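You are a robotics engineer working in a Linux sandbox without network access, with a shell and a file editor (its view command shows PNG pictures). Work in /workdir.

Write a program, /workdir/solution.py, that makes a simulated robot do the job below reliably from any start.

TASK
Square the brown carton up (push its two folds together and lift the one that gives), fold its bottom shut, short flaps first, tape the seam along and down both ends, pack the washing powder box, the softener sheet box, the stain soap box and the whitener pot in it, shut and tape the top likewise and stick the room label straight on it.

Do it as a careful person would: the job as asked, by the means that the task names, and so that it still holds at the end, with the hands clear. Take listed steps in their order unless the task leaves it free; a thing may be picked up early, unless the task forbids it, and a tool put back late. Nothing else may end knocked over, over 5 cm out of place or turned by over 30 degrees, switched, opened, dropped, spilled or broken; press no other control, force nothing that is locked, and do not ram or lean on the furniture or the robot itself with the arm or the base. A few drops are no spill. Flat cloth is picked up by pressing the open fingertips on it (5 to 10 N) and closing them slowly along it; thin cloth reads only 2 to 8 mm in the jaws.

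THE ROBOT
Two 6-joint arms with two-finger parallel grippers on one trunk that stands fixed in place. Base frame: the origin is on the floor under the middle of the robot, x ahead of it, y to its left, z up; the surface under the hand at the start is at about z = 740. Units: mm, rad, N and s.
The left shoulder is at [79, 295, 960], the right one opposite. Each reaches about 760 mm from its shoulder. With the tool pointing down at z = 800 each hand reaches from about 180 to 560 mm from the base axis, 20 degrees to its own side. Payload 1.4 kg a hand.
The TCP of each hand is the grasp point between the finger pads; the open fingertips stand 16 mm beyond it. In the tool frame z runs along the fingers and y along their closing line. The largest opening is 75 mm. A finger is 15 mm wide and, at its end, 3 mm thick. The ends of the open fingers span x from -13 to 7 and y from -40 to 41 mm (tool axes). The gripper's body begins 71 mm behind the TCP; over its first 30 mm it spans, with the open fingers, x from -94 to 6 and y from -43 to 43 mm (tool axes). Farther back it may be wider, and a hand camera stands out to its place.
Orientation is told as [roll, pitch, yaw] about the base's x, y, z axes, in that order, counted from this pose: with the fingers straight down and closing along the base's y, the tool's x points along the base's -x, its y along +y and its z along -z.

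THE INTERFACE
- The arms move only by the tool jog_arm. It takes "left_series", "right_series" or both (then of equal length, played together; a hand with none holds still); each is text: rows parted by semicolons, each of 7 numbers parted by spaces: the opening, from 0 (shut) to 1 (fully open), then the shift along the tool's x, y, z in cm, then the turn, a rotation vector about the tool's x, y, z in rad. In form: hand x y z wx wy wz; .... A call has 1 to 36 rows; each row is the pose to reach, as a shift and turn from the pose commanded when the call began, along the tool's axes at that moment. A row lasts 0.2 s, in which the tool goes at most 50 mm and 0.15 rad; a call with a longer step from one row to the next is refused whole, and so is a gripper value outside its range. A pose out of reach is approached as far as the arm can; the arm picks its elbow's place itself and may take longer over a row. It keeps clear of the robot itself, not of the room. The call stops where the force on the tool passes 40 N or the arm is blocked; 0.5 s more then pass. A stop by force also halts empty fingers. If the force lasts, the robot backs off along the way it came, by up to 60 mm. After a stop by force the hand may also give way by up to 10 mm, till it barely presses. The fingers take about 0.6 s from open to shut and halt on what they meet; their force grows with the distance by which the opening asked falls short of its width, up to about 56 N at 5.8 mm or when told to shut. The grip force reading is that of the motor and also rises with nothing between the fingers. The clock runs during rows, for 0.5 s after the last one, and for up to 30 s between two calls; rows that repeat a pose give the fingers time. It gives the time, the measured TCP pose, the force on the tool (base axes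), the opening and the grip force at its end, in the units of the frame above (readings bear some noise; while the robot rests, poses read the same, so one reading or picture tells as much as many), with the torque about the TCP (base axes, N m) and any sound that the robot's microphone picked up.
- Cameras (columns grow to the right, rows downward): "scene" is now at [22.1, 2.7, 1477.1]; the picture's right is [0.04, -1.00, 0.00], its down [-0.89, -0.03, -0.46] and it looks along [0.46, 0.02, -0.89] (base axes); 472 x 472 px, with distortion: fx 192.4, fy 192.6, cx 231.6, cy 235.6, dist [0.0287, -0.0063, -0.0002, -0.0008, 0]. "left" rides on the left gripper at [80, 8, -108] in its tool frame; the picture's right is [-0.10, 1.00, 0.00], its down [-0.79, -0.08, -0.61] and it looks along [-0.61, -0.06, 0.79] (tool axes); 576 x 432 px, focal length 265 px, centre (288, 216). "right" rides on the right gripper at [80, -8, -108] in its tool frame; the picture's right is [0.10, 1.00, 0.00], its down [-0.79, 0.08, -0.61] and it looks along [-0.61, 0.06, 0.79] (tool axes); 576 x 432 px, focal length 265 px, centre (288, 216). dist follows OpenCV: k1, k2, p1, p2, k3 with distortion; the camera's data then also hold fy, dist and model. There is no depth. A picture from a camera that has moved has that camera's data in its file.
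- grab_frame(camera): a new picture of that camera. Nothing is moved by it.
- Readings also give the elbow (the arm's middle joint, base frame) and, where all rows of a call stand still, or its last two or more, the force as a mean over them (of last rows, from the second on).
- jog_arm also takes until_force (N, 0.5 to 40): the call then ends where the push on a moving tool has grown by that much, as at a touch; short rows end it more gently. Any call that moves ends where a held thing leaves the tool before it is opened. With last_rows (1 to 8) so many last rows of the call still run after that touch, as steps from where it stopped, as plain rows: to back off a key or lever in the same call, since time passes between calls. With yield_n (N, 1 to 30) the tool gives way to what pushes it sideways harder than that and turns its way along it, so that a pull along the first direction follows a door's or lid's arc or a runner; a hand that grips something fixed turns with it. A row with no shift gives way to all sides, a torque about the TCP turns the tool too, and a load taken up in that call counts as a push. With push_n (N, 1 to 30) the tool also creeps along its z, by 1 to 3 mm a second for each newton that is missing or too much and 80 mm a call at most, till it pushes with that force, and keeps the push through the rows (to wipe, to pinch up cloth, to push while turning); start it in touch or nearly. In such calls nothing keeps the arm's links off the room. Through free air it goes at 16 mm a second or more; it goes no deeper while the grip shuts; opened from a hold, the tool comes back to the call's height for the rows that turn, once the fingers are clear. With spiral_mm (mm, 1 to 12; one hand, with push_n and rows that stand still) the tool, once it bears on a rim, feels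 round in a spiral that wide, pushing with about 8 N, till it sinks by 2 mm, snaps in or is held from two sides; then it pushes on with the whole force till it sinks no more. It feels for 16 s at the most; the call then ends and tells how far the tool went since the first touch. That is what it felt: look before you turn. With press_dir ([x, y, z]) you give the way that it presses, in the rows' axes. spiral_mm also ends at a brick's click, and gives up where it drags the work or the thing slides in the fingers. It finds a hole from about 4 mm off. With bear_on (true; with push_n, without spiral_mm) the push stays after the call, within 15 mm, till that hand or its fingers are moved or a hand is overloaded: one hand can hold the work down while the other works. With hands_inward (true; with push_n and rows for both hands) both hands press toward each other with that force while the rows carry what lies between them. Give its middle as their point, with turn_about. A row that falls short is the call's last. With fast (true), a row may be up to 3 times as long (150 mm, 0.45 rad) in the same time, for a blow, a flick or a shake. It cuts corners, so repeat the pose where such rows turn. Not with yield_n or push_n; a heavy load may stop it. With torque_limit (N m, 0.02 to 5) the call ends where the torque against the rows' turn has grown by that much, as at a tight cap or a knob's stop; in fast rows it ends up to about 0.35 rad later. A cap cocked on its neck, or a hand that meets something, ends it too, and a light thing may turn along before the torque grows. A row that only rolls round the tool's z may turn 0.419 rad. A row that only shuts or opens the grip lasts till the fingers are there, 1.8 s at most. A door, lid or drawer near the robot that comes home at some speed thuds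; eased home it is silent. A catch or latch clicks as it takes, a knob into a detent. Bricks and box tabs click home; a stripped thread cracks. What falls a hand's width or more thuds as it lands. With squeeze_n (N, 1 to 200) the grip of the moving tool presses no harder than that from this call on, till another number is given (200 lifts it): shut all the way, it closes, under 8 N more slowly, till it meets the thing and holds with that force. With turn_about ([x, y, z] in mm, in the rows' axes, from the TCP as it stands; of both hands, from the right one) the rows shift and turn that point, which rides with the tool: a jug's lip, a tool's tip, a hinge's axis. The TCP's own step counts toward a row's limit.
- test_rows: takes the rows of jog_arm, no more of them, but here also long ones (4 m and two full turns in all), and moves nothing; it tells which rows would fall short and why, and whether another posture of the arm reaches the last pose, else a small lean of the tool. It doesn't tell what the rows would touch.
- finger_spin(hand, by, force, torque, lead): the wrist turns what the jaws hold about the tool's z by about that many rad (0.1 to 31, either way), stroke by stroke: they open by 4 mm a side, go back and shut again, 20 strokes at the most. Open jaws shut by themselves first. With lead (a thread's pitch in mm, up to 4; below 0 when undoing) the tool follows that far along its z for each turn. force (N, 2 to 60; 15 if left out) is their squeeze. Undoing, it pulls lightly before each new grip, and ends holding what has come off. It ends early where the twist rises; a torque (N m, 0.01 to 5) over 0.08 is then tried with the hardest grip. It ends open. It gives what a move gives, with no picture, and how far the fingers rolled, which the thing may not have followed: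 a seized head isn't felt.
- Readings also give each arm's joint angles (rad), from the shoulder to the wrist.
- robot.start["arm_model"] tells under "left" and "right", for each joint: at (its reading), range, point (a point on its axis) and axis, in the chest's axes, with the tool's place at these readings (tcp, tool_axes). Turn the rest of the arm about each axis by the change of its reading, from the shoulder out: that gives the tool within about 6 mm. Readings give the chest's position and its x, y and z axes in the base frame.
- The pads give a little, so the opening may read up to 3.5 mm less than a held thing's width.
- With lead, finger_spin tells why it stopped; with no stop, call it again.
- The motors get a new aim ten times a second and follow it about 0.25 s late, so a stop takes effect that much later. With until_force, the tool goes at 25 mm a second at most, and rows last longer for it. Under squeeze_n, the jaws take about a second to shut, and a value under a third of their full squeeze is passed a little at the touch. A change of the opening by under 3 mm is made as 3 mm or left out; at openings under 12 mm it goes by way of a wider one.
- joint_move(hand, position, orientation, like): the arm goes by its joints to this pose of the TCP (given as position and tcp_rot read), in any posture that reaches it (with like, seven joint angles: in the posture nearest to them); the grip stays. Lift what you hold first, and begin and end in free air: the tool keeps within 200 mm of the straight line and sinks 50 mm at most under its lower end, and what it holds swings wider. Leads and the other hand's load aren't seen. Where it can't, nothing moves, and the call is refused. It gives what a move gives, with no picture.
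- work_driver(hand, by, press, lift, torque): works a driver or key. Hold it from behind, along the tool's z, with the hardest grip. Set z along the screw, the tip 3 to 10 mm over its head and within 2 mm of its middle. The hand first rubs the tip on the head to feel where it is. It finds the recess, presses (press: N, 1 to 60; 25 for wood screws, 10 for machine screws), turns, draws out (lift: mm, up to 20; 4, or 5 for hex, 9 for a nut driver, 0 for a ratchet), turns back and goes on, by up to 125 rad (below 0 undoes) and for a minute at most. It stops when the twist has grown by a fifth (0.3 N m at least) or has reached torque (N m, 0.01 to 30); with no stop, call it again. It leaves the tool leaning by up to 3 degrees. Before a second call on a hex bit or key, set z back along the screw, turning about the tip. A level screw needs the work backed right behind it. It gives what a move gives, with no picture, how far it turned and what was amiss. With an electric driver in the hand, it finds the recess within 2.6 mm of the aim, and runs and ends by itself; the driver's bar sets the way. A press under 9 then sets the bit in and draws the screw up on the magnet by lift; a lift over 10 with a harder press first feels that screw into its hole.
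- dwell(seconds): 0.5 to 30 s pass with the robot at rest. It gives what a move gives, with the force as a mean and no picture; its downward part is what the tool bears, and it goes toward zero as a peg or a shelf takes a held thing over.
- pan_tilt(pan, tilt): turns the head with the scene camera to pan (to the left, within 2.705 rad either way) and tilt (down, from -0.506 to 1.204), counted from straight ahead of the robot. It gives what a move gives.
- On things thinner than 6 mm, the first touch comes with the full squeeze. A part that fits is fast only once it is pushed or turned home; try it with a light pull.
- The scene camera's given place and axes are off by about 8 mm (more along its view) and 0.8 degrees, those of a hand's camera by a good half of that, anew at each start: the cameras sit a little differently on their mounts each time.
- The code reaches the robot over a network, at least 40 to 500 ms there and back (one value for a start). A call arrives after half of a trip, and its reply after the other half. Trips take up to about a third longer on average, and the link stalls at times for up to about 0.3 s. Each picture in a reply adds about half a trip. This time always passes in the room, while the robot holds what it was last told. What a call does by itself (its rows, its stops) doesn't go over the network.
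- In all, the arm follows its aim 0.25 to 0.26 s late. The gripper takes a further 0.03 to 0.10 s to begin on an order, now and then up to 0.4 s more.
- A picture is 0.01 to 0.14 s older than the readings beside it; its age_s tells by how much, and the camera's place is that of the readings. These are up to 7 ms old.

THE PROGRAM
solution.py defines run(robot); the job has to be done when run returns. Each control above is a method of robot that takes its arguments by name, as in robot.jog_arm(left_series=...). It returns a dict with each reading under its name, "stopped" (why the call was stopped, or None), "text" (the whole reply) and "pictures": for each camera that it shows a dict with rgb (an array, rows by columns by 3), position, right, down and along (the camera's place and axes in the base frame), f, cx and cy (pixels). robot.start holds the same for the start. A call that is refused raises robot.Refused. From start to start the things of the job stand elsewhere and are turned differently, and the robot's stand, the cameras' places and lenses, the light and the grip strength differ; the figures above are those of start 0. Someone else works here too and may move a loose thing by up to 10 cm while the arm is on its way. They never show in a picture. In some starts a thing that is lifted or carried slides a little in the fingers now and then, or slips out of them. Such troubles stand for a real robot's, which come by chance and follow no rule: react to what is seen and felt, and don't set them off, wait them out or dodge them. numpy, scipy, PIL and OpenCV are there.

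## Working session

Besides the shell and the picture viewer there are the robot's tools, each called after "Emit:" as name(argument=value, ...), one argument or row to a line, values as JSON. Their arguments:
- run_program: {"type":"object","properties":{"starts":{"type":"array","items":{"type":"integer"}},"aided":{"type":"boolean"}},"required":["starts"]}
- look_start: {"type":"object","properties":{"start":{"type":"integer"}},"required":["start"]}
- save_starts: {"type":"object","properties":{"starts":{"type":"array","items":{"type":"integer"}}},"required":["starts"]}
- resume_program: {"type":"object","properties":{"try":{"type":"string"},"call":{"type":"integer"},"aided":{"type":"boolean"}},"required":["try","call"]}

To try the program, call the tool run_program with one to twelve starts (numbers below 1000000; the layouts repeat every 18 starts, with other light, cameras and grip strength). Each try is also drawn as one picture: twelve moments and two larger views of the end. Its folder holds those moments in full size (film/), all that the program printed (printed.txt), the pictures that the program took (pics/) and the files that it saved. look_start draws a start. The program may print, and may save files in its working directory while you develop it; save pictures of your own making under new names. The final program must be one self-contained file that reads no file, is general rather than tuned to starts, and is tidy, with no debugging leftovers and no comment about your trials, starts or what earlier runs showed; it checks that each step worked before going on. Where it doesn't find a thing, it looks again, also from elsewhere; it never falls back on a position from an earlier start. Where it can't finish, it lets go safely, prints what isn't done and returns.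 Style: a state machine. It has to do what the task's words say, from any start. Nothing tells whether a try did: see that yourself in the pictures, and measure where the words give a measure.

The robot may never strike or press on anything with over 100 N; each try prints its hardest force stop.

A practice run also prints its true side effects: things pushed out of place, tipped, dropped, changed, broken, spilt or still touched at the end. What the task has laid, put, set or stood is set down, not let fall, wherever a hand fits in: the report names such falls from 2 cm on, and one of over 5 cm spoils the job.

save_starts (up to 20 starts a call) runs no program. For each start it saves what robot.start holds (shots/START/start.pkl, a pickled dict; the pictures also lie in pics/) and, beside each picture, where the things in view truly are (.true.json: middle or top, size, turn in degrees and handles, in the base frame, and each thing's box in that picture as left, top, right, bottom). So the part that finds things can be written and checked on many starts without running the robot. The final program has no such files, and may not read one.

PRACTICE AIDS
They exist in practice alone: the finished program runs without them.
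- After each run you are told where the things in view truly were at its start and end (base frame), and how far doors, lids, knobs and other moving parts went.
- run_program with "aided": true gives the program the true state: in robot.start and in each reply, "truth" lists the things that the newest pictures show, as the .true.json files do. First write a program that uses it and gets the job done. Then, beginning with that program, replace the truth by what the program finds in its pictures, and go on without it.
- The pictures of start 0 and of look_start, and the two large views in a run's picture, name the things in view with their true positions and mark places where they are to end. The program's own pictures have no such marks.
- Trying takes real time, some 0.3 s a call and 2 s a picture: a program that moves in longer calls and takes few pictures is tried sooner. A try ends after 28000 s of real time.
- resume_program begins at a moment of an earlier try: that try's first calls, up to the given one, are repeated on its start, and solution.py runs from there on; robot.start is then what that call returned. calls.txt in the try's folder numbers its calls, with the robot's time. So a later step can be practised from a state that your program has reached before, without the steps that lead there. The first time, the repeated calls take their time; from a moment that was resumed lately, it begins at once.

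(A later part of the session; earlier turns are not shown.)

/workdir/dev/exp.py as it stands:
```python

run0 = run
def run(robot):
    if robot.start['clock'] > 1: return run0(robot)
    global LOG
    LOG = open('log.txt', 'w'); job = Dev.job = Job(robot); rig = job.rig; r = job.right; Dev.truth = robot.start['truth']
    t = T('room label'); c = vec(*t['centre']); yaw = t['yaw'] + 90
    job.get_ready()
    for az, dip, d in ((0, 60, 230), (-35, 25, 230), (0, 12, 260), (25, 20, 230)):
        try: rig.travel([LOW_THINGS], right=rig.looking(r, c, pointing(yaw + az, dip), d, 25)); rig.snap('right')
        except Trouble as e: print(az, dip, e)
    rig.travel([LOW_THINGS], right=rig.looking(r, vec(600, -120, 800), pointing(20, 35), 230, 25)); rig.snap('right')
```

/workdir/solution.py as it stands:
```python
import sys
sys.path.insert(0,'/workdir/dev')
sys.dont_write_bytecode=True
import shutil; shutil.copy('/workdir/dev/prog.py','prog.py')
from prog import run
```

```bash
cd /workdir && cat src/c_rig.py src/z_run.py && cat dev/build.py
```

```text
# ---------------------------------------------------------------- the robot

ROW_SHIFT, ROW_TURN, ROWS_PER_CALL = 48.0, 0.145, 36
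HEAD_TILT = 1.1
ARM_MARGIN = 35


class Rig:
    """Moves both arms in true coordinates and takes pictures with the true camera poses."""

    def __init__(self, robot):
        self.robot = robot
        self.left, self.right = Arm('left', 1, robot.start), Arm('right', -1, robot.start)
        self.arms = {'left': self.left, 'right': self.right}
        self.scene_error = np.zeros(6)
        self.whites = {}
        self.fixed = [PLATFORM, MAST]
        self.heard = Counter()
        self.unsure = set()
        self.settings = {}

    def call(self, control, **arguments):
        try:
            reply = getattr(self.robot, control)(**arguments)
        except self.robot.Refused as refusal:
            raise Trouble(f'{control} was refused: {refusal}')
        if 'left_position' in reply:
            for arm in self.arms.values():
                arm.read(reply)
        for line in reply['text'].split('\n'):
            if line.startswith('heard'):
                self.heard.update(line.replace(',', ' ').split()[1:])
        return reply

    def wait(self, seconds):
        self.call('dwell', seconds=seconds)

    def move(self, pace=40, rows=1, hold=1, **aims):
        """Go straight from aim to aim, by at most pace mm a row and in at least so many rows for each."""
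        aims = {name: way if isinstance(way, list) else [way] for name, way in aims.items()}
        last = {name: self.arms[name].aim for name in aims}
        for name in aims:
            self.arms[name].extra = np.zeros(3)
        steps = []
        for targets in zip(*aims.values()):
            targets = {name: replace(aim, gap=last[name].gap) if aim.gap is None else aim
                       for name, aim in zip(aims, targets)}
            count = max([rows] + [int(np.ceil(max(norm(aim.p - last[name].p) / pace,
                                                  norm(to_rotvec(last[name].R.T @ aim.R)) / 0.12)))
                                  for name, aim in targets.items()])
            steps += [{name: last[name].towards(aim, (k + 1) / count) for name, aim in targets.items()}
                      for k in range(count)]
            last = targets
        self.play(steps + steps[-1:] * hold)

    def play(self, steps):
        """Send steps, each a dict of aims, as rows."""
        for step in steps:
            for name, aim in step.items():
                if joints_for(self.arms[name].side, aim.p, aim.R)[1] < -0.12:
                    raise Trouble(f'the {name} hand cannot reach {np.round(aim.p)}')
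        for _ in range(8):
            steps = self.send(steps)
            if not steps:
                return
        raise Trouble('the arms keep stopping')

    def send(self, steps):
        """Play steps and give back those that are left after a harmless stop."""
        arms = [self.arms[name] for name in steps[0]]
        rows, last = [], [Aim(*arm.sent) for arm in arms]
        for index, step in enumerate(steps):
            poses = [Aim(*arm.command(step[arm.name]), step[arm.name].gap) for arm in arms]
            count = int(max(max(norm(b.p - a.p) / ROW_SHIFT, norm(to_rotvec(a.R.T @ b.R)) / ROW_TURN)
                            for a, b in zip(last, poses))) + 1
            rows += [(index, [a.towards(b, (k + 1) / count) for a, b in zip(last, poses)]) for k in range(count)]
            last = poses
        for first in range(0, len(rows), ROWS_PER_CALL):
            part = rows[first:first + ROWS_PER_CALL]
            series = {}
            for i, arm in enumerate(arms):
                p, R = arm.sent
                series[arm.name + '_series'] = '; '.join(
                    ' '.join(f'{value:.5f}' for value in (min(1, poses[i].gap / OPEN), *((poses[i].p - p) @ R / 10),
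                                                          *to_rotvec(R.T @ poses[i].R))) for _, poses in part)
            reply = self.call('jog_arm', **series, **self.settings)
            self.settings = {}
            for arm, pose in zip(arms, part[-1][1]):
                arm.sent, arm.aim = (pose.p, pose.R), steps[part[-1][0]][arm.name]
            if 'out of reach' in reply['text']:
                self.unsure.update(arm.name for arm in arms)
            if reply['stopped']:
                for arm in arms:
                    arm.start_afresh(arm.aim.gap)
                    self.unsure.add(arm.name)
                if 'left the tool' not in reply['text']:
                    raise Trouble(f'the arm was stopped: {reply["stopped"]}')
                row = int(reply['text'].split('stopped in row ')[1].split()[0].strip(':;,'))
                return steps[part[min(row, len(part)) - 1][0]:]
        return []

    def grip(self, arm, force=200):
        """Shut a hand where it is, with no more than that force from now on."""
        self.settings = dict(squeeze_n=force)
        self.move(rows=6, **{arm.name: replace(arm.aim, gap=PINCH)})

    def track(self, point=TIP, rows=2, pressing=False, **aims):
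        """Go to aims, making up for the distance by which a point of each hand has lagged; gives the worst lag.

        A hand that is pressing lags along its force for a good reason.
        """
        extras = {name: self.arms[name].extra for name in aims}
        self.move(rows=rows, hold=0, **{name: aim.shifted(extras[name]) for name, aim in aims.items()})
        worst = 0
        for name, aim in aims.items():
            arm, force = self.arms[name], aim.load[:3]
            spot = point if arm.work_point is None else arm.work_point
            lag = aim.at(spot) - arm.now().at(spot)
            if pressing and force.any():
                lag -= unit(force) * (lag @ unit(force))
            arm.extra = np.clip(extras[name] + 0.6 * lag, -30, 30)
            worst = max(worst, norm(lag))
        return worst

    def follow(self, repeats=0, point=TIP, rows=2, pressing=False, **aims):
        """Track aims one after another, and the last one a few times more if the hands are not there."""
        stations = list(zip(*aims.values()))
        for index, targets in enumerate(stations + stations[-1:] * repeats):
            lag = self.track(point, rows, pressing, **dict(zip(aims, targets)))
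            if lag > 32:
                raise Trouble('something is in the way of a hand')
            if lag < 3 and index >= len(stations) - 1:
                break

    def resync(self, arm):
        """Make sure which pose the robot takes as commanded."""
        self.call('joint_move', hand=arm.name, position=arm.told[0].tolist(), orientation=arm.told[1].tolist(),
                  like=np.insert(arm.q, 2, 0).tolist())
        self.unsure.discard(arm.name)

    def route(self, arm, stations, count):
        """Aims along straight lines in joint angles."""
        angles = np.array([joints_for(arm.side, aim.p, aim.R)[0] for aim in stations])
        way = np.r_[0, np.cumsum(np.abs(np.diff(angles, axis=0) * (2.5, 2.5, 2, 1, 1, 1)).max(1) + 1e-6)]
        count = count or max(2, int(way[-1] / 0.11) + 1)
        return [Aim(*chain(arm.side, vec(*(np.interp(s, way, column) for column in angles.T)))[2:], stations[-1].gap)
                for s in np.linspace(0, way[-1], count + 1)[1:]]

    def plan(self, goals, blocks):
        """Routes that keep clear of the blocks and of the other arm, and by how much they fall short of that."""
        blocks = self.fixed + blocks
        starts = {name: arm.aim.slack() for name, arm in self.arms.items()}

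        def rooms(step):
            poses = {**starts, **step}
            apart = ball_gap(*(self.arms[name].balls(poses[name]) for name in poses)) - ARM_MARGIN
            return [apart] + [self.arms[name].room(aim, blocks) for name, aim in step.items()]

        needed = np.minimum(25, np.minimum(rooms({name: starts[name] for name in goals}), rooms(goals)) - 4)
        best = None
        for rise, fall, aside in ((0, 0, 0), (70, 0, 0), (0, 70, 0), (70, 70, 0), (60, 60, 110), (140, 140, 0),
                                  (120, 120, 200), (0, 120, 200), (120, 0, 200)):
            stations = {}
            for name, goal in goals.items():
                out = EY * self.arms[name].side * aside
                stations[name] = [starts[name], starts[name].shifted(UP * rise + out * (rise > 0)),
                                  goal.shifted(UP * fall + out * (fall > 0)), goal]
            count = max(len(self.route(self.arms[name], way, 0)) for name, way in stations.items())
            routes = {name: self.route(self.arms[name], way, count) for name, way in stations.items()}
            spare = min((rooms(dict(zip(routes, step))) - needed).min() for step in zip(*routes.values()))
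            if best is None or spare > best[0]:
                best = spare, routes
            if spare >= 0:
                break
        return best

    def travel(self, blocks, **goals):
        """Bring hands through free air to their goals."""
        for name in self.unsure & set(goals):
            arm = self.arms[name]
            arm.start_afresh(arm.aim.gap)
            self.resync(arm)
        spare, routes = self.plan(goals, blocks)
        if spare < -12 and len(goals) > 1:
            for name in sorted(goals, key=lambda n: -self.plan({n: goals[n]}, blocks)[0]):
                self.travel(blocks, **{name: goals[name]})
        elif spare < -20:
            raise Trouble(f'no free way for the {list(goals)[0]} hand')
        else:
            self.move(pace=45, **routes)

    def snap(self, camera):
        """A picture as the robot gives it, with the robot's own parts marked."""
        view = View(self.call('grab_frame', camera=camera)['pictures'][camera])
        if camera == 'scene':
            seen = view.nudged(self.scene_error)
        else:
            arm = self.arms[camera]
            _, _, p, R = chain(arm.side, arm.q)
            view.angles = arm.q - PLAY * arm.way
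            view.mounted = (view.position - p) @ R, R.T @ view.axes
            seen = self.hand_view(arm, view, arm.offset, arm.mount)
        solids = [grid(np.linspace(-100, 150, 6), np.linspace(-425, 425, 30), (860, 890))]
        for arm in self.arms.values():
            now = arm.now()
            solids += arm.hand_parts(now)[:4 if arm.name == camera else 5]
            for link in arm.link_balls(now).reshape(3, 7, 4)[:0 if arm.name == camera else 3]:
                solids.append((link[:, None, :3] + link[:, None, 3:] * grid(*[(-0.8, 0.8)] * 3)).reshape(-1, 3))
        seen.hide(solids, 2 if camera == 'scene' else 6)
        seen.white = self.whites.get(camera, seen.white)
        return seen

    @staticmethod
    def hand_view(arm, view, offset, mount):
        _, _, p, R = chain(arm.side, view.angles + offset)
        return view.posed(p + R @ view.mounted[0], R @ view.mounted[1]).nudged(mount)

    @staticmethod
    def looking(arm, target, R, distance, angle=17):
        """The aim that shows a target to the hand's camera, clear of the fingers."""
        return put(target, R, OPEN, point=arm.camera() + distance * vec(-sin(angle), 0, cos(angle)))

    def parked(self, name):
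        side = self.arms[name].side
        return Aim(vec(230, 480 * side, 1000), tool(0, 0, 40 * side))


def run(robot):
    job = Job(robot)
    step = job.get_ready
    while step:
        step = step()
"""build.py [final | STOP_AT] [exp]: writes solution.py"""
import sys,glob
src=''.join(open(f).read() for f in sorted(glob.glob('/workdir/src/[a-y]_*.py')))
args=sys.argv[1:]; exp=open('/workdir/dev/exp.py').read() if 'exp' in args else ''
arg=([a for a in args if a!='exp']+[''])[0]
if arg=='final': out=src+open('/workdir/src/z_run.py').read()
else:
    open('/workdir/dev/prog.py','w').write(src+open('/workdir/dev/harness.py').read().replace('@STOP@',arg)+exp)
    out="import sys\nsys.path.insert(0,'/workdir/dev')\nsys.dont_write_bytecode=True\nimport shutil; shutil.copy('/workdir/dev/prog.py','prog.py')\nfrom prog import run\n"
open('/workdir/solution.py','w').write(out)
```

```bash
cd /workdir && cat src/d_job.py
```

```text
# ---------------------------------------------------------------- the job

FOLD = (LONG + SHORT) / 2 - 1
STANDING = TABLE + FLAP + HEIGHT / 2
CREASE_LEAN = {NEAR: 24, FAR: 14}
# A finger's way over the near flap: inward, up, opening, lean and force.
FOLD_DOWN = ((20, 54, OPEN, 31, 3), (32, 47, OPEN, 29, 4), (43, 34, OPEN, 27, 4), (50, 17, OPEN, 25, 4))
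FOLD_FROM_UPRIGHT = ((-35, 62, OPEN, 35, 0), (-8, 58, OPEN, 35, 0), (8, 57, OPEN, 33, 2)) + FOLD_DOWN
FOLD_FROM_OUTSIDE = ((-88, 62, CLOSED, 0, 0), (-86, 20, CLOSED, 0, 0), (-58, 26, CLOSED, 0, 2), (-42, 42, CLOSED, 5, 3),
                     (-24, 53, CLOSED, 12, 3), (-8, 58, 30, 22, 3), (8, 57, 60, 28, 3)) + FOLD_DOWN
LONG_FOLD = ((-35, 62, 0), (-12, 58, 0), (0, 58, 1), (12, 56, 2), (24, 51, 4), (36, 41, 5), (45, 30, 5), (51, 16, 5),
             (53, 4, 5))
LID = HEIGHT / 2 + 4
END = LONG / 2 + 14
GUN_WEIGHT, GRIP_STIFFNESS, TAPE_PRESS = 4.0, 35.0, 8.0
CLAMP_FORCE, GOODS_SQUEEZE = 4.0, 14
PACK_LEAN, FLOOR = -11, HEIGHT / 2 - 3
HANDLE = vec(-50, -17, 0)
DRAG_GRIP = Aim(vec(-74, -17, 3), tool(0, 8))
WORK_GRIP = Aim(HANDLE + 8 * vec(sin(15), 0, -cos(15)), frame(vec(sin(15), 0, -cos(15)), EX))
SEEN_TIPS = np.array([(4.3, -39.1, 16), (4.3, 39.1, 16)])


class Job:
    """The steps of the job. Each step checks its result and returns the step that comes next."""

    def __init__(self, robot):
        self.rig = Rig(robot)
        self.left, self.right = self.rig.left, self.rig.right
        self.flat = None
        self.carton = None
        self.busy = np.zeros((0, 2))
        self.spot = None
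        self.pinched_at = 20
        self.gun_home = None
        self.gun_rest = None
        self.hold = None
        self.roller_shift, self.give = np.zeros(3), np.zeros(3)
        self.brace = None
        self.laid = None
        self.packed = []
        self.places = {}
        self.tries = Counter()

    # ------------------------------------------------------------ getting ready

    def blocks(self):
        return [LOW_THINGS] + ([self.carton.bulk()] if self.carton else [])

    def park(self, *names):
        self.rig.travel(self.blocks(), **{name: replace(self.rig.parked(name), gap=self.rig.arms[name].aim.gap)
                                          for name in names or self.rig.arms})

    def get_ready(self):
        self.rig.call('pan_tilt', pan=0, tilt=HEAD_TILT)
        self.rig.unsure.update(self.rig.arms)
        self.park()
        view = self.rig.snap('scene')
        self.rig.whites['scene'] = view.white = table_grey([view])
        self.flat = self.find_flat(view)
        return self.calibrate

    def find_flat(self, view):
        """Where the flat carton lies: x, y and yaw."""
        def scene(x):
            return [(view, flat_faces(*x), CARD_FACE)]

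        def slots(x):
            lines = grid([*range(-112, -55, 6), *range(58, 115, 6)], range(27, 44, 2), [12]) @ rz(x[2]).T
            light = view.sample(view.brightness(), view.project(lines + (x[0], x[1], TABLE))).reshape(-1, 9)
            return np.median(np.ptp(light, axis=1))

        for points in view.patches(BROWN, TABLE + 12, 35000)[:3]:
            (x, y), (a, b), angle = cv2.minAreaRect(points[:, :2].astype(np.float32))
            around = grid(range(-45, 31, 15), range(-60, 61, 15), range(-12, 13, 6))
            around += x, y, wrap(angle + 90 * (a > b), 180)
            fit = fit_outlines(scene, best_overlap(scene, around), (20, 20, 6), (8, 5, 3, 3))
            if fit.good(0.45, 14):
                turned = np.r_[fit.x[:2], wrap(fit.x[2] + 180)]
                return turned if slots(turned) > 1.5 * slots(fit.x) else fit.x
        raise Trouble('the flat carton is not to be seen')

    def calibration_aims(self, arm, count=7):
        """Poses that show the flat carton from very different postures."""
        middle = vec(*self.flat[:2], TABLE)
        aims = [self.rig.looking(arm, middle, pointing(-arm.side * azimuth, dip, roll), distance)
                for azimuth, dip, roll, distance in grid((0, 35, 70, 100), (30, 50, 70), (-80, -40, 0, 40, 80),
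                                                         (320, 400))]
        aims = [aim for aim in aims if arm.room(aim, self.rig.fixed + self.blocks()) > 30
                and PLATFORM.distance(np.linspace(aim.at(arm.camera()), middle - 70 * EX, 20)).min() > 15]
        angles = np.array([joints_for(arm.side, aim.p, aim.R)[0] for aim in aims]) * (2, 2, 2, 1, 1, 0.6)
        apart = np.linalg.norm(angles[:, None] - angles, axis=2)
        chosen = [int(apart.sum(1).argmin())]
        while len(chosen) < count:
            chosen.append(int(apart[chosen].min(0).argmax()))
        order = min(itertools.permutations(chosen), key=lambda way: apart[way[:-1], way[1:]].sum())
        return [aims[i] for i in order]

    def calibrate(self):
        """Find the errors of the joints and the cameras from pictures of the flat carton."""
        rig, views, tips = self.rig, {}, {}
        for name, arm in rig.arms.items():
            views[name], lags = [], []
            for aim in self.calibration_aims(arm):
                rig.travel(self.blocks(), **{name: aim})
                views[name].append(rig.snap(name))
                lags.append((joints_for(arm.side, *arm.sent)[0] - arm.q) * arm.way)
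            self.park(name)
            arm.friction = np.clip((np.median(lags, axis=0) * 3 + FRICTION) / 4, 0.6 * FRICTION, 1.4 * FRICTION)
            rig.whites[name], tips[name] = table_grey(views[name]), fingertips(views[name])
            for view in views[name]:
                view.white = rig.whites[name]
        above = rig.snap('scene')
        before, self.flat = self.flat, self.find_flat(above)
        if np.abs(self.flat - before).max() > 3:
            raise Trouble('the carton was moved')

        def scene(x):
            faces = flat_faces(*x[:3])
            items = [(above.nudged(x[3:9]), faces, CARD_FACE)]
            for (name, arm), own in zip(rig.arms.items(), x[9:].reshape(2, 12)):
                items += [(rig.hand_view(arm, view, own[:6] / 1000, own[6:]), faces, CARD_FACE)
                          for view in views[name]]
            return items

        def tip_misses(x):
            misses = [views[name][0].posed(*views[name][0].mounted).nudged(own[6:]).project(SEEN_TIPS) - tips[name]
                      for name, own in zip(rig.arms, x[9:].reshape(2, 12))]
            return np.tile(np.ravel(misses), 8)

        spread = np.r_[20, 20, 5, 4, 4, 6, 8, 8, 8, ([25] * 6 + [2.5, 2.5, 4, 5, 5, 5]) * 2]
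        fit = fit_outlines(scene, np.r_[self.flat, np.zeros(30)], spread, (45, 35, 25, 18, 12, 8, 5, 3, 3), tip_misses)
        if not fit.good(0.55):
            raise Trouble('the pictures of the carton do not agree')
        self.flat, rig.scene_error = fit.x[:3], fit.x[3:9]
        for arm, own in zip(rig.arms.values(), fit.x[9:].reshape(2, 12)):
            arm.offset, arm.mount = own[:6] / 1000, own[6:]
            arm.aim = replace(arm.now(), gap=arm.aim.gap)
        self.map_table(above.nudged(rig.scene_error))
        return self.place_flat

    def map_table(self, view):
        """Note where the table is taken up by other things than the carton, and where the board leans."""
        light = cv2.GaussianBlur(np.log(view.brightness() + 0.05), (0, 0), 0.7)
        marked = np.hypot(*np.gradient(light)) > 0.045
        marked |= np.linalg.norm(cv2.GaussianBlur(view.chroma(), (0, 0), 1.2), axis=2) > 0.13
        ignored = cv2.dilate(view.paint(flat_faces(*self.flat)), np.ones((13, 13), np.uint8))
        marked &= cv2.dilate(view.hidden | ignored, np.ones((3, 3), np.uint8)) == 0
        _, labels, stats, _ = cv2.connectedComponentsWithStats(marked.astype(np.uint8))
        marked &= stats[labels, cv2.CC_STAT_AREA] > 20
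        points = view.on_level(np.argwhere(marked)[:, ::-1].astype(float), TABLE)[:, :2]
        self.busy = points[(np.abs(points - (480, 0)) < (320, 550)).all(1)]
        ahead = self.busy[(self.busy[:, 0] > 480) & (np.abs(self.busy[:, 1] + 60) < 120), 0]
        if len(ahead):
            foot = vec(np.percentile(ahead, 2), -60, TABLE)
            self.rig.fixed = [PLATFORM, MAST, Block(foot + ry(40) @ vec(40, 0, 160), ry(40), vec(40, 270, 170))]

    def free_place(self, wish, leeway, areas):
        """The place nearest to the wish around which these areas (least x and y, greatest x and y) are bare."""
        def cost(place):
            off = self.busy - place
            return norm(place - wish) + sum(np.maximum(0, np.c_[off - area[:2], area[2:] - off].min(1)).sum()
                                            for area in np.array(areas))
        return min(grid(*(np.arange(-way, way + 1, 10) for way in leeway)) + wish, key=cost)

    # ------------------------------------------------------------ squaring the carton

    def place_flat(self):
        """Slide the flat carton under two fingertips to where there is room to open it."""
        goal = self.free_place(vec(400, -60), (10, 90), [(-135, -200, 135, 200), (-45, -275, 40, 235)])
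        self.spot = vec(*self.free_place(vec(400, -35), (20, 40), [(-135, -100, 135, 100)]), TABLE)
        for _ in range(10):
            x, y, yaw = self.flat
            if np.abs(goal - (x, y)).max() < 12 and abs(yaw) < 3:
                return self.open_carton
            turn, start = float(np.clip(-yaw, -28, 28)), vec(x, y, TABLE)
            ahead = float(np.clip((400 - x) / 2, -35, 55))

            def tips(t, height, press=0):
                aims = {}
                for name, arm in self.rig.arms.items():
                    first = start + rz(-turn / 2) @ vec(ahead, arm.side * 100, 0)
                    last = vec(*goal, TABLE) + rz(turn / 2) @ vec(ahead, arm.side * 100, 0)
                    force = press * (0.5 * (t > 0) * unit(last - first) - UP)
                    R = tool(0, -10, turn * (t - 0.5) - arm.side * 10)
                    aims[name] = put(first + (last - first) * t + UP * height, R, CLOSED, force)
                return aims

            self.rig.travel(self.blocks(), **tips(0, 100))
            self.rig.move(**tips(0, 25))
            self.rig.move(rows=3, **tips(0, 11, 6))
            self.rig.move(pace=15, rows=2, hold=2, **tips(1, 11, 6))
            self.rig.move(rows=2, hold=0, **tips(1, 14))
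            self.rig.move(rows=3, hold=0, **tips(1, 100))
            self.stand_back()
            self.flat = self.find_flat(self.rig.snap('scene'))
        raise Trouble('the flat carton does not slide')

    def stand_back(self, *names):
        """Take hands out of the view from above."""
        goals = {}
        for name in names or self.rig.arms:
            arm = self.rig.arms[name]
            goals[name] = Aim(vec(370, self.spot[1] + arm.side * 290, 960), tool(0, -15, -10 * arm.side))
        self.rig.travel(self.blocks(), **goals)

    def open_carton(self):
        """Push the two folds together, lift the left one and bring it up until the tube stands on a short wall.

        The right fold rests a little above the table. It gives most easily to a fingertip's edge at its middle,
        so one right finger stands on the table and holds the other at that height.
        """
        rig, Y = self.rig, rz(self.flat[2])
        side, middle = Y[:, 1], vec(*self.flat[:2], TABLE)
        jaws, tilt = ((17, 23), (14, 23), (CLOSED, 5), (21, 23))[self.tries['opening'] % 4]
        self.tries['opening'] += 1

        def at(y, z, x=-20):
            return middle + Y @ vec(x, y, z)

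        def lifter(out, height, force=(0, 0, 0)):
            return put(at(FOLD + out - height ** 2 / 440, height), Y @ tool(-30), 40, force, finger(40))

        def pusher(out, height, force=(0, 0, 0)):
            return put(at(-FOLD - 3 - out, height + jaws * sin(tilt)), Y @ ry(-6) @ tool(tilt), jaws, force,
                       finger(jaws))

        def tips():
            return [arm.now().at(finger(arm.width)) for arm in (self.left, self.right)]

        def outs():
            return (tips()[0] - middle) @ side - FOLD, (middle - tips()[1]) @ side - FOLD - 3

        def squeeze(push, height):
            flex = 0.3 * (push - 7)
            rig.move(rows=2, left=lifter(left_out - flex, height, push * (UP * (height - 20) / 370 - side)),
                     right=pusher(right_out - flex, floor, push * (side - 0.1 * UP)))
            if sum(outs()) < left_out + right_out - 20 - 2 * flex:
                raise Trouble('a finger slipped over its fold')

        def raised(corner, push, shift=0.0, lift=0.0, lean=5.0):
            foot = at(-FOLD - 4 + shift + lift * cos(corner), lift)
            top = at(-FOLD + SHORT + shift + LONG * cos(corner), 2 + LONG * sin(corner), -20 * ramp(corner, 90, 45))
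            grip = top - (2 + 14 * ramp(corner, 45, 95)) * (side * cos(corner) + UP * sin(corner))
            along, k, early = unit(foot - top), ramp(corner, 18, 90), ramp(corner, 40, 18)
            wide, narrow = 40 + 26 * ramp(corner, 45, 80), CLOSED + (jaws - CLOSED) * early
            lean += (tilt - 5) * early
            return dict(left=put(grip + 2 * side * ramp(corner, 45, 95), Y @ ry(-25 * k) @ tool(-30), wide,
                                 push * along, finger(wide)),
                        right=put(foot + UP * narrow * sin(lean), Y @ ry(-6 - 4 * k) @ tool(lean), narrow,
                                  -push * (along @ side) * side + (2 if lift else -2) * UP, finger(narrow)))

        rig.travel(self.blocks(), left=lifter(20, 100), right=pusher(20, 100))
        rig.move(left=lifter(14, 25), right=pusher(16, 25))
        rig.move(rows=3, left=lifter(12, 0, -3 * UP), right=pusher(14, 0, -3 * UP))
        floor = tips()[1][2] - TABLE - jaws * sin(tilt)
        if max(floor, tips()[0][2] - TABLE) > 5:
            raise Trouble('a finger did not get down to the table')
        for _ in range(2):
            left_out, right_out = outs()
            slack = max(0, left_out + right_out + 6) / 2
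            rig.move(rows=4, left=lifter(left_out - slack, 0, -7 * side - 2.5 * UP),
                     right=pusher(right_out - slack, 0, 7 * side - 2.5 * UP))
        left_out, right_out = outs()
        if left_out + right_out < -30:
            raise Trouble('a finger slipped over its fold')
        for push, height in ((10, 14), (14, 26), (21, 30)):
            squeeze(push, height)
        while push < 30 and max(norm(arm.force) for arm in rig.arms.values()) < (27 if tilt > 5 else 33):
            push, height = push + 3, height + 1.5
            squeeze(push, height)
        squeeze(push - 4, 48)
        squeeze(16, 62)
        middle = middle + side * (left_out - right_out) / 2
        for corner, push in ((20, 12), (25, 8), (35, 6), (45, 4)):
            rig.move(rows=3, **raised(corner, push))
        if not 320 < norm(np.subtract(*tips())) < 359 + left_out + right_out:
            for height in (110, 70, 30, 6):
                rig.move(rows=3, left=lifter(height ** 2 / 1100, height, -4 * side))
            raise Trouble('the fold did not give')
        rig.move(rows=3, **raised(56, 3))
        rig.move(rows=3, **raised(64, 1))
        rig.move(rows=3, **raised(66, 1, -5, 26, 12))
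        if tips()[1][2] < TABLE + floor + 13:
            rig.move(rows=2, **raised(66, 0, -5, 38, 12))
        shift = self.spot[1] + 135 - middle[1]
        for station in ((72, 1, shift / 2, 26, 25), (80, 1, shift, 26, 35), (89, 1, shift, 24, 45),
                        (97, 1, shift, 22, 50)):
            rig.move(rows=3, pace=20, hold=0, **raised(*station))

        top = at(-FOLD + SHORT + shift + LONG * cos(97) - 50, 3 + LONG * sin(97), 0)
        rig.move(rows=4, left=put(top, Y @ ry(-25) @ tool(-20), 66, -7 * UP, finger(66, -1)))
        rig.move(rows=3, right=[self.right.aim.shifted(-40 * side + 15 * UP).slack(),
                                self.right.aim.shifted(-100 * side + 130 * UP).slack()])
        self.carton = Carton(at(-FOLD + SHORT / 2 + shift + LONG / 2 * cos(99), 2 + LONG / 2 * sin(99), 0),
                             Y @ ry(-90), 99)
        return self.stand_up

    def see_carton(self, views, prior, spread=(25, 25, 10, 0.01), around=((0, 0, 0, 0),), flaps=()):
        """The carton that fits the pictures best.

        It may differ from the prior in x, y, yaw and corner, and in the angles of the upper flaps that are named.
        """
        def shape(x):
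            upper = vec(*prior.upper)
            upper[list(flaps)] += x[4:]
            return replace(prior, centre=prior.centre + vec(x[0], x[1], 0), R=rz(x[2]) @ prior.R,
                           corner=prior.corner + x[3], upper=tuple(upper))

        def scene(x):
            faces, roof = shape(x).faces(), shape(x).roof()
            return [(view, faces, BROWN) for view in views] + [(view, roof, CARD_FACE) for view in views if roof]

        start = best_overlap(lambda x: scene(x)[:len(views)], np.pad(around, ((0, 0), (0, len(flaps)))))
        fit = fit_outlines(scene, start, (*spread, *[15] * len(flaps)), (16, 10, 7, 5, 3, 3)[2 - len(views):])
        return shape(fit.x), fit

    def flap_pinch(self, carton, gap, back=0.0, tilt=0.0):
        """The right hand's slanting hold on the upper far flap."""
        up = vec(sin(tilt), 0, cos(tilt))
        R = carton.R @ frame(EY * sin(55) - up * cos(55), -EY * cos(55) - up * sin(55))
        place = carton.flap_point(FAR, -47 * sin(0.7 * tilt), 47 * cos(0.7 * tilt), self.pinched_at)
        return put(place + carton.R @ up * back, R, gap, point=vec(0, 0, 10))

    def take_upper_flap(self, tube):
        """Pinch the flap that points at the robot from the top of the carton, which stands on an end."""
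        rig, self.pinched_at = self.rig, 20
        rig.travel([LOW_THINGS] + tube.panels(), right=self.flap_pinch(tube, 60, 75, 22))
        rig.move(pace=15, right=self.flap_pinch(tube, 60, 0, 22))
        self.pinch_flap()

    def pinch_flap(self):
        self.rig.move(rows=5, right=replace(self.right.aim, gap=PINCH))
        if self.right.width < 1.6:
            raise Trouble('the right hand missed the flap')

    def swing_up(self, tube, hanging):
        """Turn the carton by a quarter turn, so that the flap in the right hand points up."""
        way = []
        for t in np.linspace(0, 1, 13)[1:]:
            centre = tube.centre + (hanging.centre - tube.centre) * t + UP * 40 * sin(180 * t) ** 0.6
            R = rz(tube.yaw * (1 - t) + hanging.yaw * t) @ ry(90 * t - 90)
            way.append(self.flap_pinch(Carton(centre, R, tube.corner + (hanging.corner - tube.corner) * t), PINCH, 0,
                                       22 - 14 * ramp(t, 0, 0.35)))
        self.rig.move(right=way)
        self.carton = hanging

    def let_go_of_flap(self):
        hold = replace(self.right.now(), gap=30)
        self.rig.move(rows=3, right=hold)
        self.rig.move(hold=0, right=hold.shifted(-75 * hold.R[:, 2]))

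    def stand_up(self):
        """Take the tube by a short bottom flap and turn it so that its bottom is up."""
        tube, _ = self.see_carton([self.rig.snap('scene')], self.carton, (8, 12, 4, 5),
                                  grid([0], range(-40, 41, 10), [0], range(-10, 16, 5)))
        self.carton = tube
        self.take_upper_flap(tube)
        top = self.left.aim.slack()
        self.rig.move(rows=3, hold=0, left=[top.shifted(by) for by in (8 * UP, vec(0, 25, 40), vec(0, 200, 40))])
        self.swing_up(tube, Carton(vec(self.spot[0] - 20, self.spot[1], STANDING + 35), LEVEL, 60))
        return self.square_up

    def square_up(self):
        """Bend the hanging tube far past square with a finger inside, so that it springs back to square."""
        rig, tube = self.rig, self.carton
        seen, _ = self.see_carton([rig.snap('scene')], tube, (10, 20, 4, 15),
                                  grid([0], range(-60, 61, 15), [0], (-12, 0, 12, 24)))
        self.pinched_at += (tube.flap_point(FAR, 0, 0) - seen.flap_point(FAR, 0, 0))[1]

        def bent(corner):
            return replace(tube, corner=corner)

        def inside(corner, inward, up=22):
            return put(bent(corner).flap_point(LEFT, inward, up, -60), pointing(-70, 52, 60), CLOSED)

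        rig.move(pace=20, right=self.flap_pinch(tube, PINCH, 0, 8))
        rig.travel(self.blocks(), left=inside(60, 55, 115))
        rig.move(rows=3, hold=0, left=inside(60, 55))
        corners = (60, 75, 90, 105, 120, 135, 145, 153)
        rig.move(pace=20, left=[inside(c, 9) for c in corners],
                 right=[self.flap_pinch(bent(c), PINCH, 0, 8) for c in corners])
        rig.wait(3)
        corners = (140, 120, 100, 88)
        rig.move(pace=25, left=[inside(c, 9 + 40 * ramp(c, 120, 88)) for c in corners],
                 right=[self.flap_pinch(bent(c), PINCH, 0, 8) for c in corners])
        rig.move(left=[inside(88, 49, 115), inside(88, -130, 115)], hold=0)
        self.carton = Carton(self.spot + UP * (STANDING - TABLE), LEVEL)
        rig.move(pace=20, right=[self.flap_pinch(self.carton, PINCH, 0, 8).shifted(25 * UP),
                                 self.flap_pinch(self.carton, PINCH, 0, 0)])
        self.carton, fit = self.see_carton([rig.snap('scene')], self.carton, (15, 25, 5, 15),
                                           grid([0], (-15, 0, 15), [0], (-15, 0, 15)))
        return self.fold_short_flaps

    # ------------------------------------------------------------ folding flaps

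    def over_flap(self, index, inward, up, gap, lean, tilt=6, force=0):
        """One finger at a point over a short flap, the other one towards the outside of the wall."""
        carton, side = self.carton, 1 if index == NEAR else -1
        R = carton.R @ ry(-lean) @ rx(-side * tilt) @ tool(0, 0, -90 * side)
        return put(carton.flap_point(index, inward, up, (42 - 0.5 * max(0, tilt - 6)) * side), R, gap,
                   force * carton.flap_push(index, inward, up), finger(gap))

    def crease(self, index):
        """The end of the fold of a short flap: the jaws squeeze it towards its wall, so that it stays level."""
        return [self.over_flap(index, inward, up, gap, CREASE_LEAN[index], 6, force) for inward, up, gap, force in
                ((50, 0, OPEN, 4), (48, -18, OPEN, 5), (43, -33, OPEN, 5), (35, -36, 55, 3), (27, -36, 40, 1),
                 (20, -36, 28, 0))]

    @staticmethod
    def resisting(arm, way):
        """Aims that keep a hand where it is against the other hand's level push along a way."""
        place = arm.now().at(TIP)
        return [put(place, arm.aim.R, arm.aim.gap, -aim.load[:3] * (1, 1, 0)) for aim in way]

    def fold_near_flap(self):
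        """Fold and crease the near flap while the right hand holds the far one."""
        rig = self.rig
        stations = FOLD_FROM_OUTSIDE if self.carton.upper[NEAR] < -20 else FOLD_FROM_UPRIGHT
        way = [self.over_flap(NEAR, inward, up, gap, lean, 6, force) for inward, up, gap, lean, force in stations]
        way += self.crease(NEAR)
        rig.travel([LOW_THINGS] + self.carton.panels(), left=way.pop(0))
        rig.follow(left=way, right=self.resisting(self.right, way), repeats=1)
        rig.wait(1)

    def fold_far_flap(self):
        """Let go of the far flap, and fold and crease it while the left hand holds the carton."""
        rig = self.rig
        self.let_go_of_flap()
        rig.move(right=[self.over_flap(FAR, -30, 92, 14, 15, 48), self.over_flap(FAR, -28, 58, 14, 15, 35)])
        way = [self.over_flap(FAR, inward, up, gap, 15, tilt, force) for inward, up, gap, tilt, force in
               ((-12, 58, 14, 35, 0), (5, 57, 14, 33, 2), (19, 51, 14, 30, 3), (30, 43, 14, 25, 3.5),
                (40, 31, 25, 18, 3.5), (47, 16, 55, 11, 4))] + self.crease(FAR)
        way = [replace(aim, gap=min(aim.gap, before.gap)) for before, aim in zip(way[:1] + way, way)]
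        rig.follow(right=way, left=self.resisting(self.left, way), repeats=1)

    def leave_creases(self):
        ends = dict(left=NEAR, right=FAR)
        self.rig.move(rows=4, **{name: self.over_flap(index, 43, -33, OPEN, CREASE_LEAN[index])
                                 for name, index in ends.items()})
        self.rig.move(pace=25, hold=0, **{name: [self.over_flap(index, 53, 25, OPEN, CREASE_LEAN[index]),
                                                 self.over_flap(index, 70, 95, OPEN, CREASE_LEAN[index] + 3, 42)]
                                          for name, index in ends.items()})

    def fold_short_flaps(self):
        self.fold_near_flap()
        self.fold_far_flap()
        self.rig.wait(8)
        self.leave_creases()
        self.carton = replace(self.carton, upper=(88, 88, 0, 0))
        self.stand_back()
        self.carton, fit = self.see_carton([self.rig.snap('scene')], self.carton, (20, 20, 10, 0.01 if self.packed else 8))
        return self.fold_long_flaps

    def on_long_flap(self, name, stations):
        """A fingertip at points over the long flap on that hand's side."""
        carton, index = self.carton, LEFT if name == 'left' else RIGHT
        return [put(carton.flap_point(index, inward, up),
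                    pointing(carton.yaw / 2 - 75 * self.rig.arms[name].side, 18 + 12 * ramp(inward, 0, 50)), CLOSED,
                    force * carton.flap_push(index, inward, up)) for inward, up, force in stations]

    def fold_long_flaps(self):
        """Push both long flaps shut with a fingertip each."""
        ways = {name: self.on_long_flap(name, LONG_FOLD) for name in self.rig.arms}
        self.rig.travel(self.blocks(), **{name: way.pop(0) for name, way in ways.items()})
        self.rig.follow(1, **ways)
        rig = self.rig
        rig.wait(3)
        rig.move(hold=0, **{name: self.on_long_flap(name, ((40, 42, 0), (-20, 90, 0))) for name in rig.arms})
        self.carton = replace(self.carton, upper=(90, 90, 52, 52))
        self.stand_back()
        self.carton, fit = self.see_carton([rig.snap('scene')], self.carton, (20, 20, 10, 0.01 if self.packed else 4))
        return self.take_gun
```

```bash
cd /workdir && cat src/b_see.py
```

```text
# ---------------------------------------------------------------- pictures

# Colours are log(red / green) and log(blue / green), counted from the table's grey.
BROWN, RED, ORANGE = (0.21, -0.28), (0.78, -0.06), (0.56, -0.51)
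BLUE, PINK, YELLOW, GREEN = (-0.4, 0.5), (0.45, 0.25), (0.17, -1.3), (-0.75, -0.52)
CARD_FACE, PRINTED = 'lit card', 'lit, with white print'


class View:
    """A picture with its camera; hidden marks the pixels in which the robot sees itself."""

    def __init__(self, picture):
        self.rgb = picture['rgb'].astype(np.float32)
        self.position = vec(*picture['position'])
        self.axes = np.column_stack([picture['right'], picture['down'], picture['along']])
        self.focal = vec(picture['f'], picture.get('fy', picture['f']))
        self.middle = vec(picture['cx'], picture['cy'])
        self.dist = vec(*picture.get('dist', np.zeros(5)))
        self.from_above = self.position[2] > 1400
        self.hidden = np.zeros(self.rgb.shape[:2], np.uint8)
        self.white = np.full(3, 150.0)
        self.shares = {}

    def posed(self, position, axes):
        view = copy.copy(self)
        view.position, view.axes = position, axes
        return view

    def nudged(self, by):
        """With the camera shifted (mm) and turned (mrad) along its own axes."""
        return self.posed(self.position + self.axes @ by[:3], self.axes @ from_rotvec(by[3:] / 1000))

    def depth(self, points):
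        return (points - self.position) @ self.axes[:, 2]

    def project(self, points):
        local = (np.atleast_2d(points) - self.position) @ self.axes
        x, y = (local[:, :2] / np.maximum(local[:, 2:], 5)).T
        if self.dist.any():
            k1, k2, p1, p2, _ = self.dist
            r2 = np.minimum(x * x + y * y, 4)
            gain = 1 + k1 * r2 + k2 * r2 * r2
            x, y = (x * gain + 2 * p1 * x * y + p2 * (r2 + 2 * x * x),
                    y * gain + p1 * (r2 + 2 * y * y) + 2 * p2 * x * y)
        return self.middle + self.focal * np.column_stack([x, y])

    def on_level(self, pixels, z):
        """Where the rays through these pixels meet the height z."""
        flat = ((np.atleast_2d(pixels) - self.middle) / self.focal).reshape(-1, 1, 2)
        flat = cv2.undistortPoints(flat, np.eye(3), self.dist).reshape(-1, 2)
        rays = np.column_stack([flat, np.ones(len(flat))]) @ self.axes.T
        return self.position + rays * (z - self.position[2]) / np.minimum(rays[:, 2:], -1e-3)

    def paint(self, faces):
        mask = np.zeros(self.hidden.shape, np.uint8)
        for face in faces:
            cv2.fillConvexPoly(mask, np.round(self.project(face) * 8).astype(np.int32), 1, shift=3)
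        return mask

    def hide(self, solids, margin):
        for points in solids:
            points = points[self.depth(points) > 15]
            if len(points) > 2:
                cv2.fillConvexPoly(self.hidden, cv2.convexHull(self.project(points).astype(np.int32)), 1)
        self.hidden = cv2.dilate(self.hidden, np.ones((2 * margin + 1,) * 2, np.uint8))

    def sample(self, image, pixels, outside=0.0):
        return map_coordinates(image, [pixels[..., 1], pixels[..., 0]], order=1, cval=outside, output=np.float32)

    def sees(self, points):
        return (self.sample(self.hidden, self.project(points), 1) < 0.01) & (self.depth(points) > 15)

    def table_colours(self):
        points = grid(range(230, 700, 10), range(-450, 450, 10), [TABLE])
        pixels = self.project(points[self.sees(points)]).astype(int)
        return self.rgb[pixels[:, 1], pixels[:, 0]]

    def chroma(self):
        logs = np.log(self.rgb / self.white.astype(np.float32) + 0.05)
        return logs[..., ::2] - logs[..., 1:2]

    def brightness(self):
        return (self.rgb / self.white.astype(np.float32)).mean(2)

    def light(self, points):
        return float(np.median(self.sample(self.brightness(), self.project(points))))

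    def likeness(self, colour, slack):
        chroma, strength = self.chroma(), norm(colour)
        along = chroma @ vec(*colour) / strength
        across = np.abs(chroma @ vec(-colour[1], colour[0])) / strength
        share = np.clip(along / strength, 0, 1) * np.clip(2 - across / (0.04 + slack * np.abs(along)), 0, 1)
        return share * np.clip(6.5 - 3 * along / strength, 0, 1) if colour == BROWN else share

    def share(self, colour):
        """How much of a colour each pixel has, from 0 to about 1."""
        if colour not in self.shares:
            if colour == CARD_FACE:
                share = self.share(BROWN) * np.minimum(self.brightness(), 1)
            elif colour[0] == PRINTED:
                share, light = self.likeness(colour[1], 0.4), (self.rgb / self.white).max(2)
                share = share * np.clip(2.5 * light / np.percentile(np.r_[light[share > 0.8], 1], 70) - 1, 0, 1)
                share = np.clip(np.maximum(1.3 * share, (self.brightness() - 1.05) / 0.35), 0, 1)
            else:
                share = self.likeness(colour, 0.25)
            self.shares[colour] = share.astype(np.float32)
        return self.shares[colour]

    def patches(self, colour, z, least):
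        """The patches of a colour that cover at least so many mm2 at height z, as points on that level."""
        mask = ((self.share(colour) > 0.6) & (self.hidden == 0)).astype(np.uint8)
        count, labels, stats, _ = cv2.connectedComponentsWithStats(mask, connectivity=4)
        found = []
        for label in np.nonzero(stats[1:, cv2.CC_STAT_AREA] >= 12)[0] + 1:
            points = self.on_level(np.argwhere(labels == label)[:, ::-1].astype(float), z)
            middle = points.mean(0)
            area = cv2.contourArea(cv2.convexHull(points[:, :2].astype(np.float32)))
            if area >= least and 120 < middle[0] < 800 and abs(middle[1]) < 650:
                found.append((area, points))
        return [points for _, points in sorted(found, key=lambda item: -item[0])]


def table_grey(views):
    """The colour that the bare table has in these pictures of one camera."""
    colours = np.vstack([view.table_colours() for view in views])
    colours = colours[(colours.mean(1) > 80) & (colours.mean(1) < 225)]
    chroma = np.log(colours[:, ::2] + 1) - np.log(colours[:, 1:2] + 1)
    centre = vec(-0.06, 0.03)
    for radius in (0.2, 0.15, 0.08, 0.05, 0.04):
        near = np.linalg.norm(chroma - centre, axis=1) < radius
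        centre = chroma[near].mean(0)
    return np.median(colours[near], axis=0)


class Edges:
    """Points on the outline of some faces, each paired with the nearest edge of a colour in the picture."""

    def __init__(self, view, faces, colour, reach):
        corners = view.project(np.vstack(faces))
        spots, first = [], 0
        for face in faces:
            for i in range(len(face)):
                a, b = first + i, first + (i + 1) % len(face)
                count = int(np.clip(norm(corners[b] - corners[a]) / 6, 1, 20))
                spots += [(a, b, (k + 0.5) / count) for k in range(count)]
            first += len(face)
        a, b, t = np.array(spots).T
        self.a, self.b, self.t = a.astype(int), b.astype(int), t[:, None]
        pixels = self.pixels(view, faces)
        normal = (corners[self.b] - corners[self.a])[:, ::-1] * (1, -1)
        normal /= np.linalg.norm(normal, axis=1, keepdims=True) + 1e-9
        painted = view.paint(faces)
        ahead, behind = (view.sample(painted, pixels + s * normal, 1) for s in (2, -2))
        normal *= np.sign(behind - ahead)[:, None]
        keep = (np.minimum(ahead, behind) < 0.05) & (np.maximum(ahead, behind) > 0.5)
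        keep &= view.sample(view.hidden, pixels, 1) < 0.01
        self.expected = int(keep.sum())

        steps = np.arange(-reach - 2, reach + 2.1, 0.5)
        lines = pixels[:, None] + steps[:, None] * normal[:, None]
        fall = -2 * gaussian_filter1d(view.sample(view.share(colour), lines), 2, axis=1, order=1)
        fall[view.sample(view.hidden, lines + 2 * normal[:, None], 1) > 0.01] = 0
        best = 3 + (fall * np.exp(-0.5 * (steps / reach) ** 2))[:, 3:-3].argmax(1)
        before, peak, after = (fall[np.arange(len(best)), best + k] for k in (-1, 0, 1))
        keep &= (peak > 0.07) & (peak >= before) & (peak >= after) & (before * after > 0)
        offset = steps[best] + 0.25 * (before - after) / np.minimum(before - 2 * peak + after, -1e-9)
        self.a, self.b, self.t, self.normal = self.a[keep], self.b[keep], self.t[keep], normal[keep]
        self.found = (pixels + offset[:, None] * normal)[keep]

    def pixels(self, view, faces):
        corners = np.vstack(faces)
        return view.project(corners[self.a] * (1 - self.t) + corners[self.b] * self.t)

    def misses(self, view, faces):
        return ((self.pixels(view, faces) - self.found) * self.normal).sum(1)


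@dataclass
class Fit:
    x: np.ndarray
    matched: int
    expected: int

    def good(self, share=0.6, least=25):
        return self.matched >= max(least, share * self.expected)


def fit_outlines(scene, guess, spread, reaches, also=None):
    """Fit parameters x so that the outlines of scene(x), a list of (view, faces, colour), lie on the edges seen.

    spread is how far x may be from the guess, reaches are the search widths (px) of the rounds, and also(x)
    may give further misses.
    """
    guess, spread = np.asarray(guess, float), np.asarray(spread, float)
    x = guess.copy()
    for reach in reaches:
        edges = [Edges(*item, reach) for item in scene(x)]

        def misses(values):
            parts = [e.misses(view, faces) for e, (view, faces, _) in zip(edges, scene(values))]
            return np.concatenate(parts + ([also(values)] if also else []))

        now = misses(x)
        slopes = np.column_stack([(misses(x + step) - now) * 100 for step in np.diag(spread) / 100])
        step, noise = np.zeros(len(x)), max(1.2, reach / 4)
        for _ in range(6):
            weights = 1 / (1 + ((now + slopes @ step) / noise) ** 2) / noise ** 2
            step = -np.linalg.solve(slopes.T @ (weights[:, None] * slopes) + np.eye(len(x)),
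                                    slopes.T @ (weights * now) + (x - guess) / spread)
        x = x + step * spread
    return Fit(x, int((np.abs(misses(x)) < 1.6).sum()), sum(e.expected for e in edges))


def best_overlap(scene, candidates):
    """The candidate whose faces cover most of their colour and least else."""
    def gain(x):
        total = 0.0
        for view, faces, colour in scene(x):
            inside = (view.paint(faces) > view.hidden)
            total += (view.share(colour)[inside] - 0.5).sum() / view.focal[0] ** 2
        return total
    return max(candidates, key=gain)


def fingertips(views):
    """The pixels of the two open fingertips, which stay dark in all pictures of one hand's camera."""
    brightest = np.max([view.rgb.mean(2) for view in views], axis=0)
    tips = []
    for left in (175, 321):
        window = brightest[150:225, left:left + 80]
        dark = window < (np.percentile(window, 70) + np.percentile(window, 4)) / 2
        labels = cv2.connectedComponents(dark.astype(np.uint8))[1]
        rows, columns = np.nonzero(labels == np.bincount(labels[-1], dark[-1]).argmax())
        tips.append((left + columns[rows <= rows.min() + 3].mean(), 150 + rows.min()))
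    return np.array(tips)


# ---------------------------------------------------------------- shapes

LONG, SHORT, HEIGHT, FLAP, CARD = 220.0, 150.0, 96.0, 75.0, 3.3
NEAR, FAR, RIGHT, LEFT = range(4)


def placed(faces, origin, R):
    return [origin + face @ R.T for face in faces]


def strip(half, y0, z0, y1, z1):
    return np.array([(-half, y0, z0), (half, y0, z0), (half, y1, z1), (-half, y1, z1)])


FLAT_TOP = [strip(120, 182.5, 7.5, 36, 12.5), strip(123.5, 36, 12.5, -184, 12.5)]


def flat_faces(x, y, yaw):
    """The upper side of the flat carton; its short wall lies on the left."""
    return placed(FLAT_TOP, vec(x, y, TABLE), rz(yaw))


def disc(centre, radius, z):
    return np.array([centre + (radius * cos(a), radius * sin(a), z) for a in range(0, 360, 15)])


def oblong(x0, y0, x1, y1, z):
    return np.array([(x0, y0, z), (x1, y0, z), (x1, y1, z), (x0, y1, z)], float)


def prism(top, depth):
    bottom = top - depth * UP
    return [top, bottom] + [np.array([top[i - 1], top[i], bottom[i], bottom[i - 1]]) for i in range(len(top))]


# The gun's x runs from its handle towards its roller, its z across the tape.
ROLLER, HUB, GUN_LEVEL = vec(141.5, -50.5, 0), vec(35.5, 8.5, 0), TABLE + 29
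GUN_FACES = {RED: [disc(HUB, 37, 23.5)] + prism(oblong(-152, -27.7, -27, -6.3, 17.5), 35),
             ORANGE: prism(disc(HUB, 54, 24), 48)}
GUN_POINTS = np.vstack([disc(centre, radius, z)[::2] for centre, radius in ((HUB, 54), (ROLLER, 12)) for z in (-29, 29)]
                       + [grid((-153, -93, -33), (-29, -5), (-17, 17))])


def gun_scene(views, gun):
    return [(view, placed(faces, gun.p, gun.R), colour) for view in views for colour, faces in GUN_FACES.items()]


def lying_gun(x, y, yaw):
    return Aim(vec(x, y, GUN_LEVEL), rz(yaw))


@dataclass(frozen=True)
class Good:
    """A thing to be packed: its length, width and height, and the y and z of its foot's place in the carton."""
    name: str
    colour: tuple
    size: tuple
    seat: tuple

    @property
    def round(self):
        return self.size[0] == self.size[1]

    def top(self):
        x, y, z = vec(*self.size) / 2
        return disc(np.zeros(3), x, z) if self.round else oblong(-x, -y, x, y, z)

    def corners(self):
        return np.vstack([self.top(), self.top() * (1, 1, -1)])

    def lying(self, x, y, yaw):
        return Aim(vec(x, y, TABLE + 4 + self.size[2] / 2), rz(yaw))


GOODS = (Good('washing powder box', BLUE, (100, 52, 32), (35, 0)),
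         Good('softener sheet box', PINK, (95, 50, 26), (-33, 0)),
         Good('stain soap box', YELLOW, (72, 46, 26), (-33, 26)),
         Good('whitener pot', GREEN, (51, 51, 40), (34, 32)))


@dataclass
class Carton:
    """The opened carton: x runs along its long walls, z along the tube, and the flaps count from straight."""
    centre: np.ndarray
    R: np.ndarray
    corner: float = 90.0
    upper: tuple = (0, 0, 0, 0)
    lower: tuple = (0, 0, 0, 0)

    @property
    def yaw(self):
        return heading(self.R[:, 1]) - 90

    def at(self, x, y, z):
        return self.centre + self.R @ vec(x, y, z)

    def wall(self, index):
        """The middle of a wall, its outward normal and its half length along it, in the carton's axes."""
        along = vec(sin(self.corner), cos(self.corner), 0)
        sign = 1 if index in (FAR, LEFT) else -1
        if index in (NEAR, FAR):
            return sign * along * LONG / 2, sign * EX, EY * SHORT / 2
        return sign * EY * SHORT / 2, sign * np.cross(UP, along), along * LONG / 2

    def faces(self):
        faces = []
        for index in range(4):
            middle, normal, half = self.wall(index)
            rise = UP * HEIGHT / 2
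            middle = middle + normal * CARD / 2
            faces.append(np.array([middle - half - rise, middle + half - rise, middle + half + rise,
                                   middle - half + rise]))
            for sign, angle in ((1, self.upper[index]), (-1, self.lower[index])):
                hinge = middle + sign * (rise + UP * CARD * sin(angle) * (index in (RIGHT, LEFT)))
                end = hinge + FLAP * (sign * UP * cos(angle) - normal * sin(angle))
                faces.append(np.array([hinge - half, hinge + half, end + half, end - half]))
        return placed(faces, self.centre, self.R)

    def roof(self):
        """The level faces on top, which catch the light."""
        faces = self.faces()
        top = max(face[:, 2].max() for face in faces)
        return [face for face in faces if face[:, 2].min() > top - 28]

    def panels(self):
        blocks = []
        for a, b, _, d in self.faces():
            R = np.column_stack([unit(b - a), unit(d - a), unit(np.cross(b - a, d - a))])
            blocks.append(Block((b + d) / 2, R, vec(norm(b - a) / 2, norm(d - a) / 2, 1)))
        return blocks

    def bulk(self):
        points = (np.vstack(self.faces()) - self.centre) @ self.R
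        low, high = points.min(0), points.max(0)
        return Block(self.centre + self.R @ (low + high) / 2, self.R, (high - low) / 2)

    def flap_point(self, index, inward, up, along=0):
        """A point given from the middle of an upper flap's hinge; along counts to the left or ahead."""
        middle, normal, half = self.wall(index)
        return self.at(*(middle - normal * (inward + CARD / 2) + UP * (HEIGHT / 2 + up) + unit(half) * along))

    def flap_push(self, index, inward, up):
        """The direction that turns an upper flap shut at that point."""
        return self.R @ unit(-self.wall(index)[1] * up - UP * inward)
```

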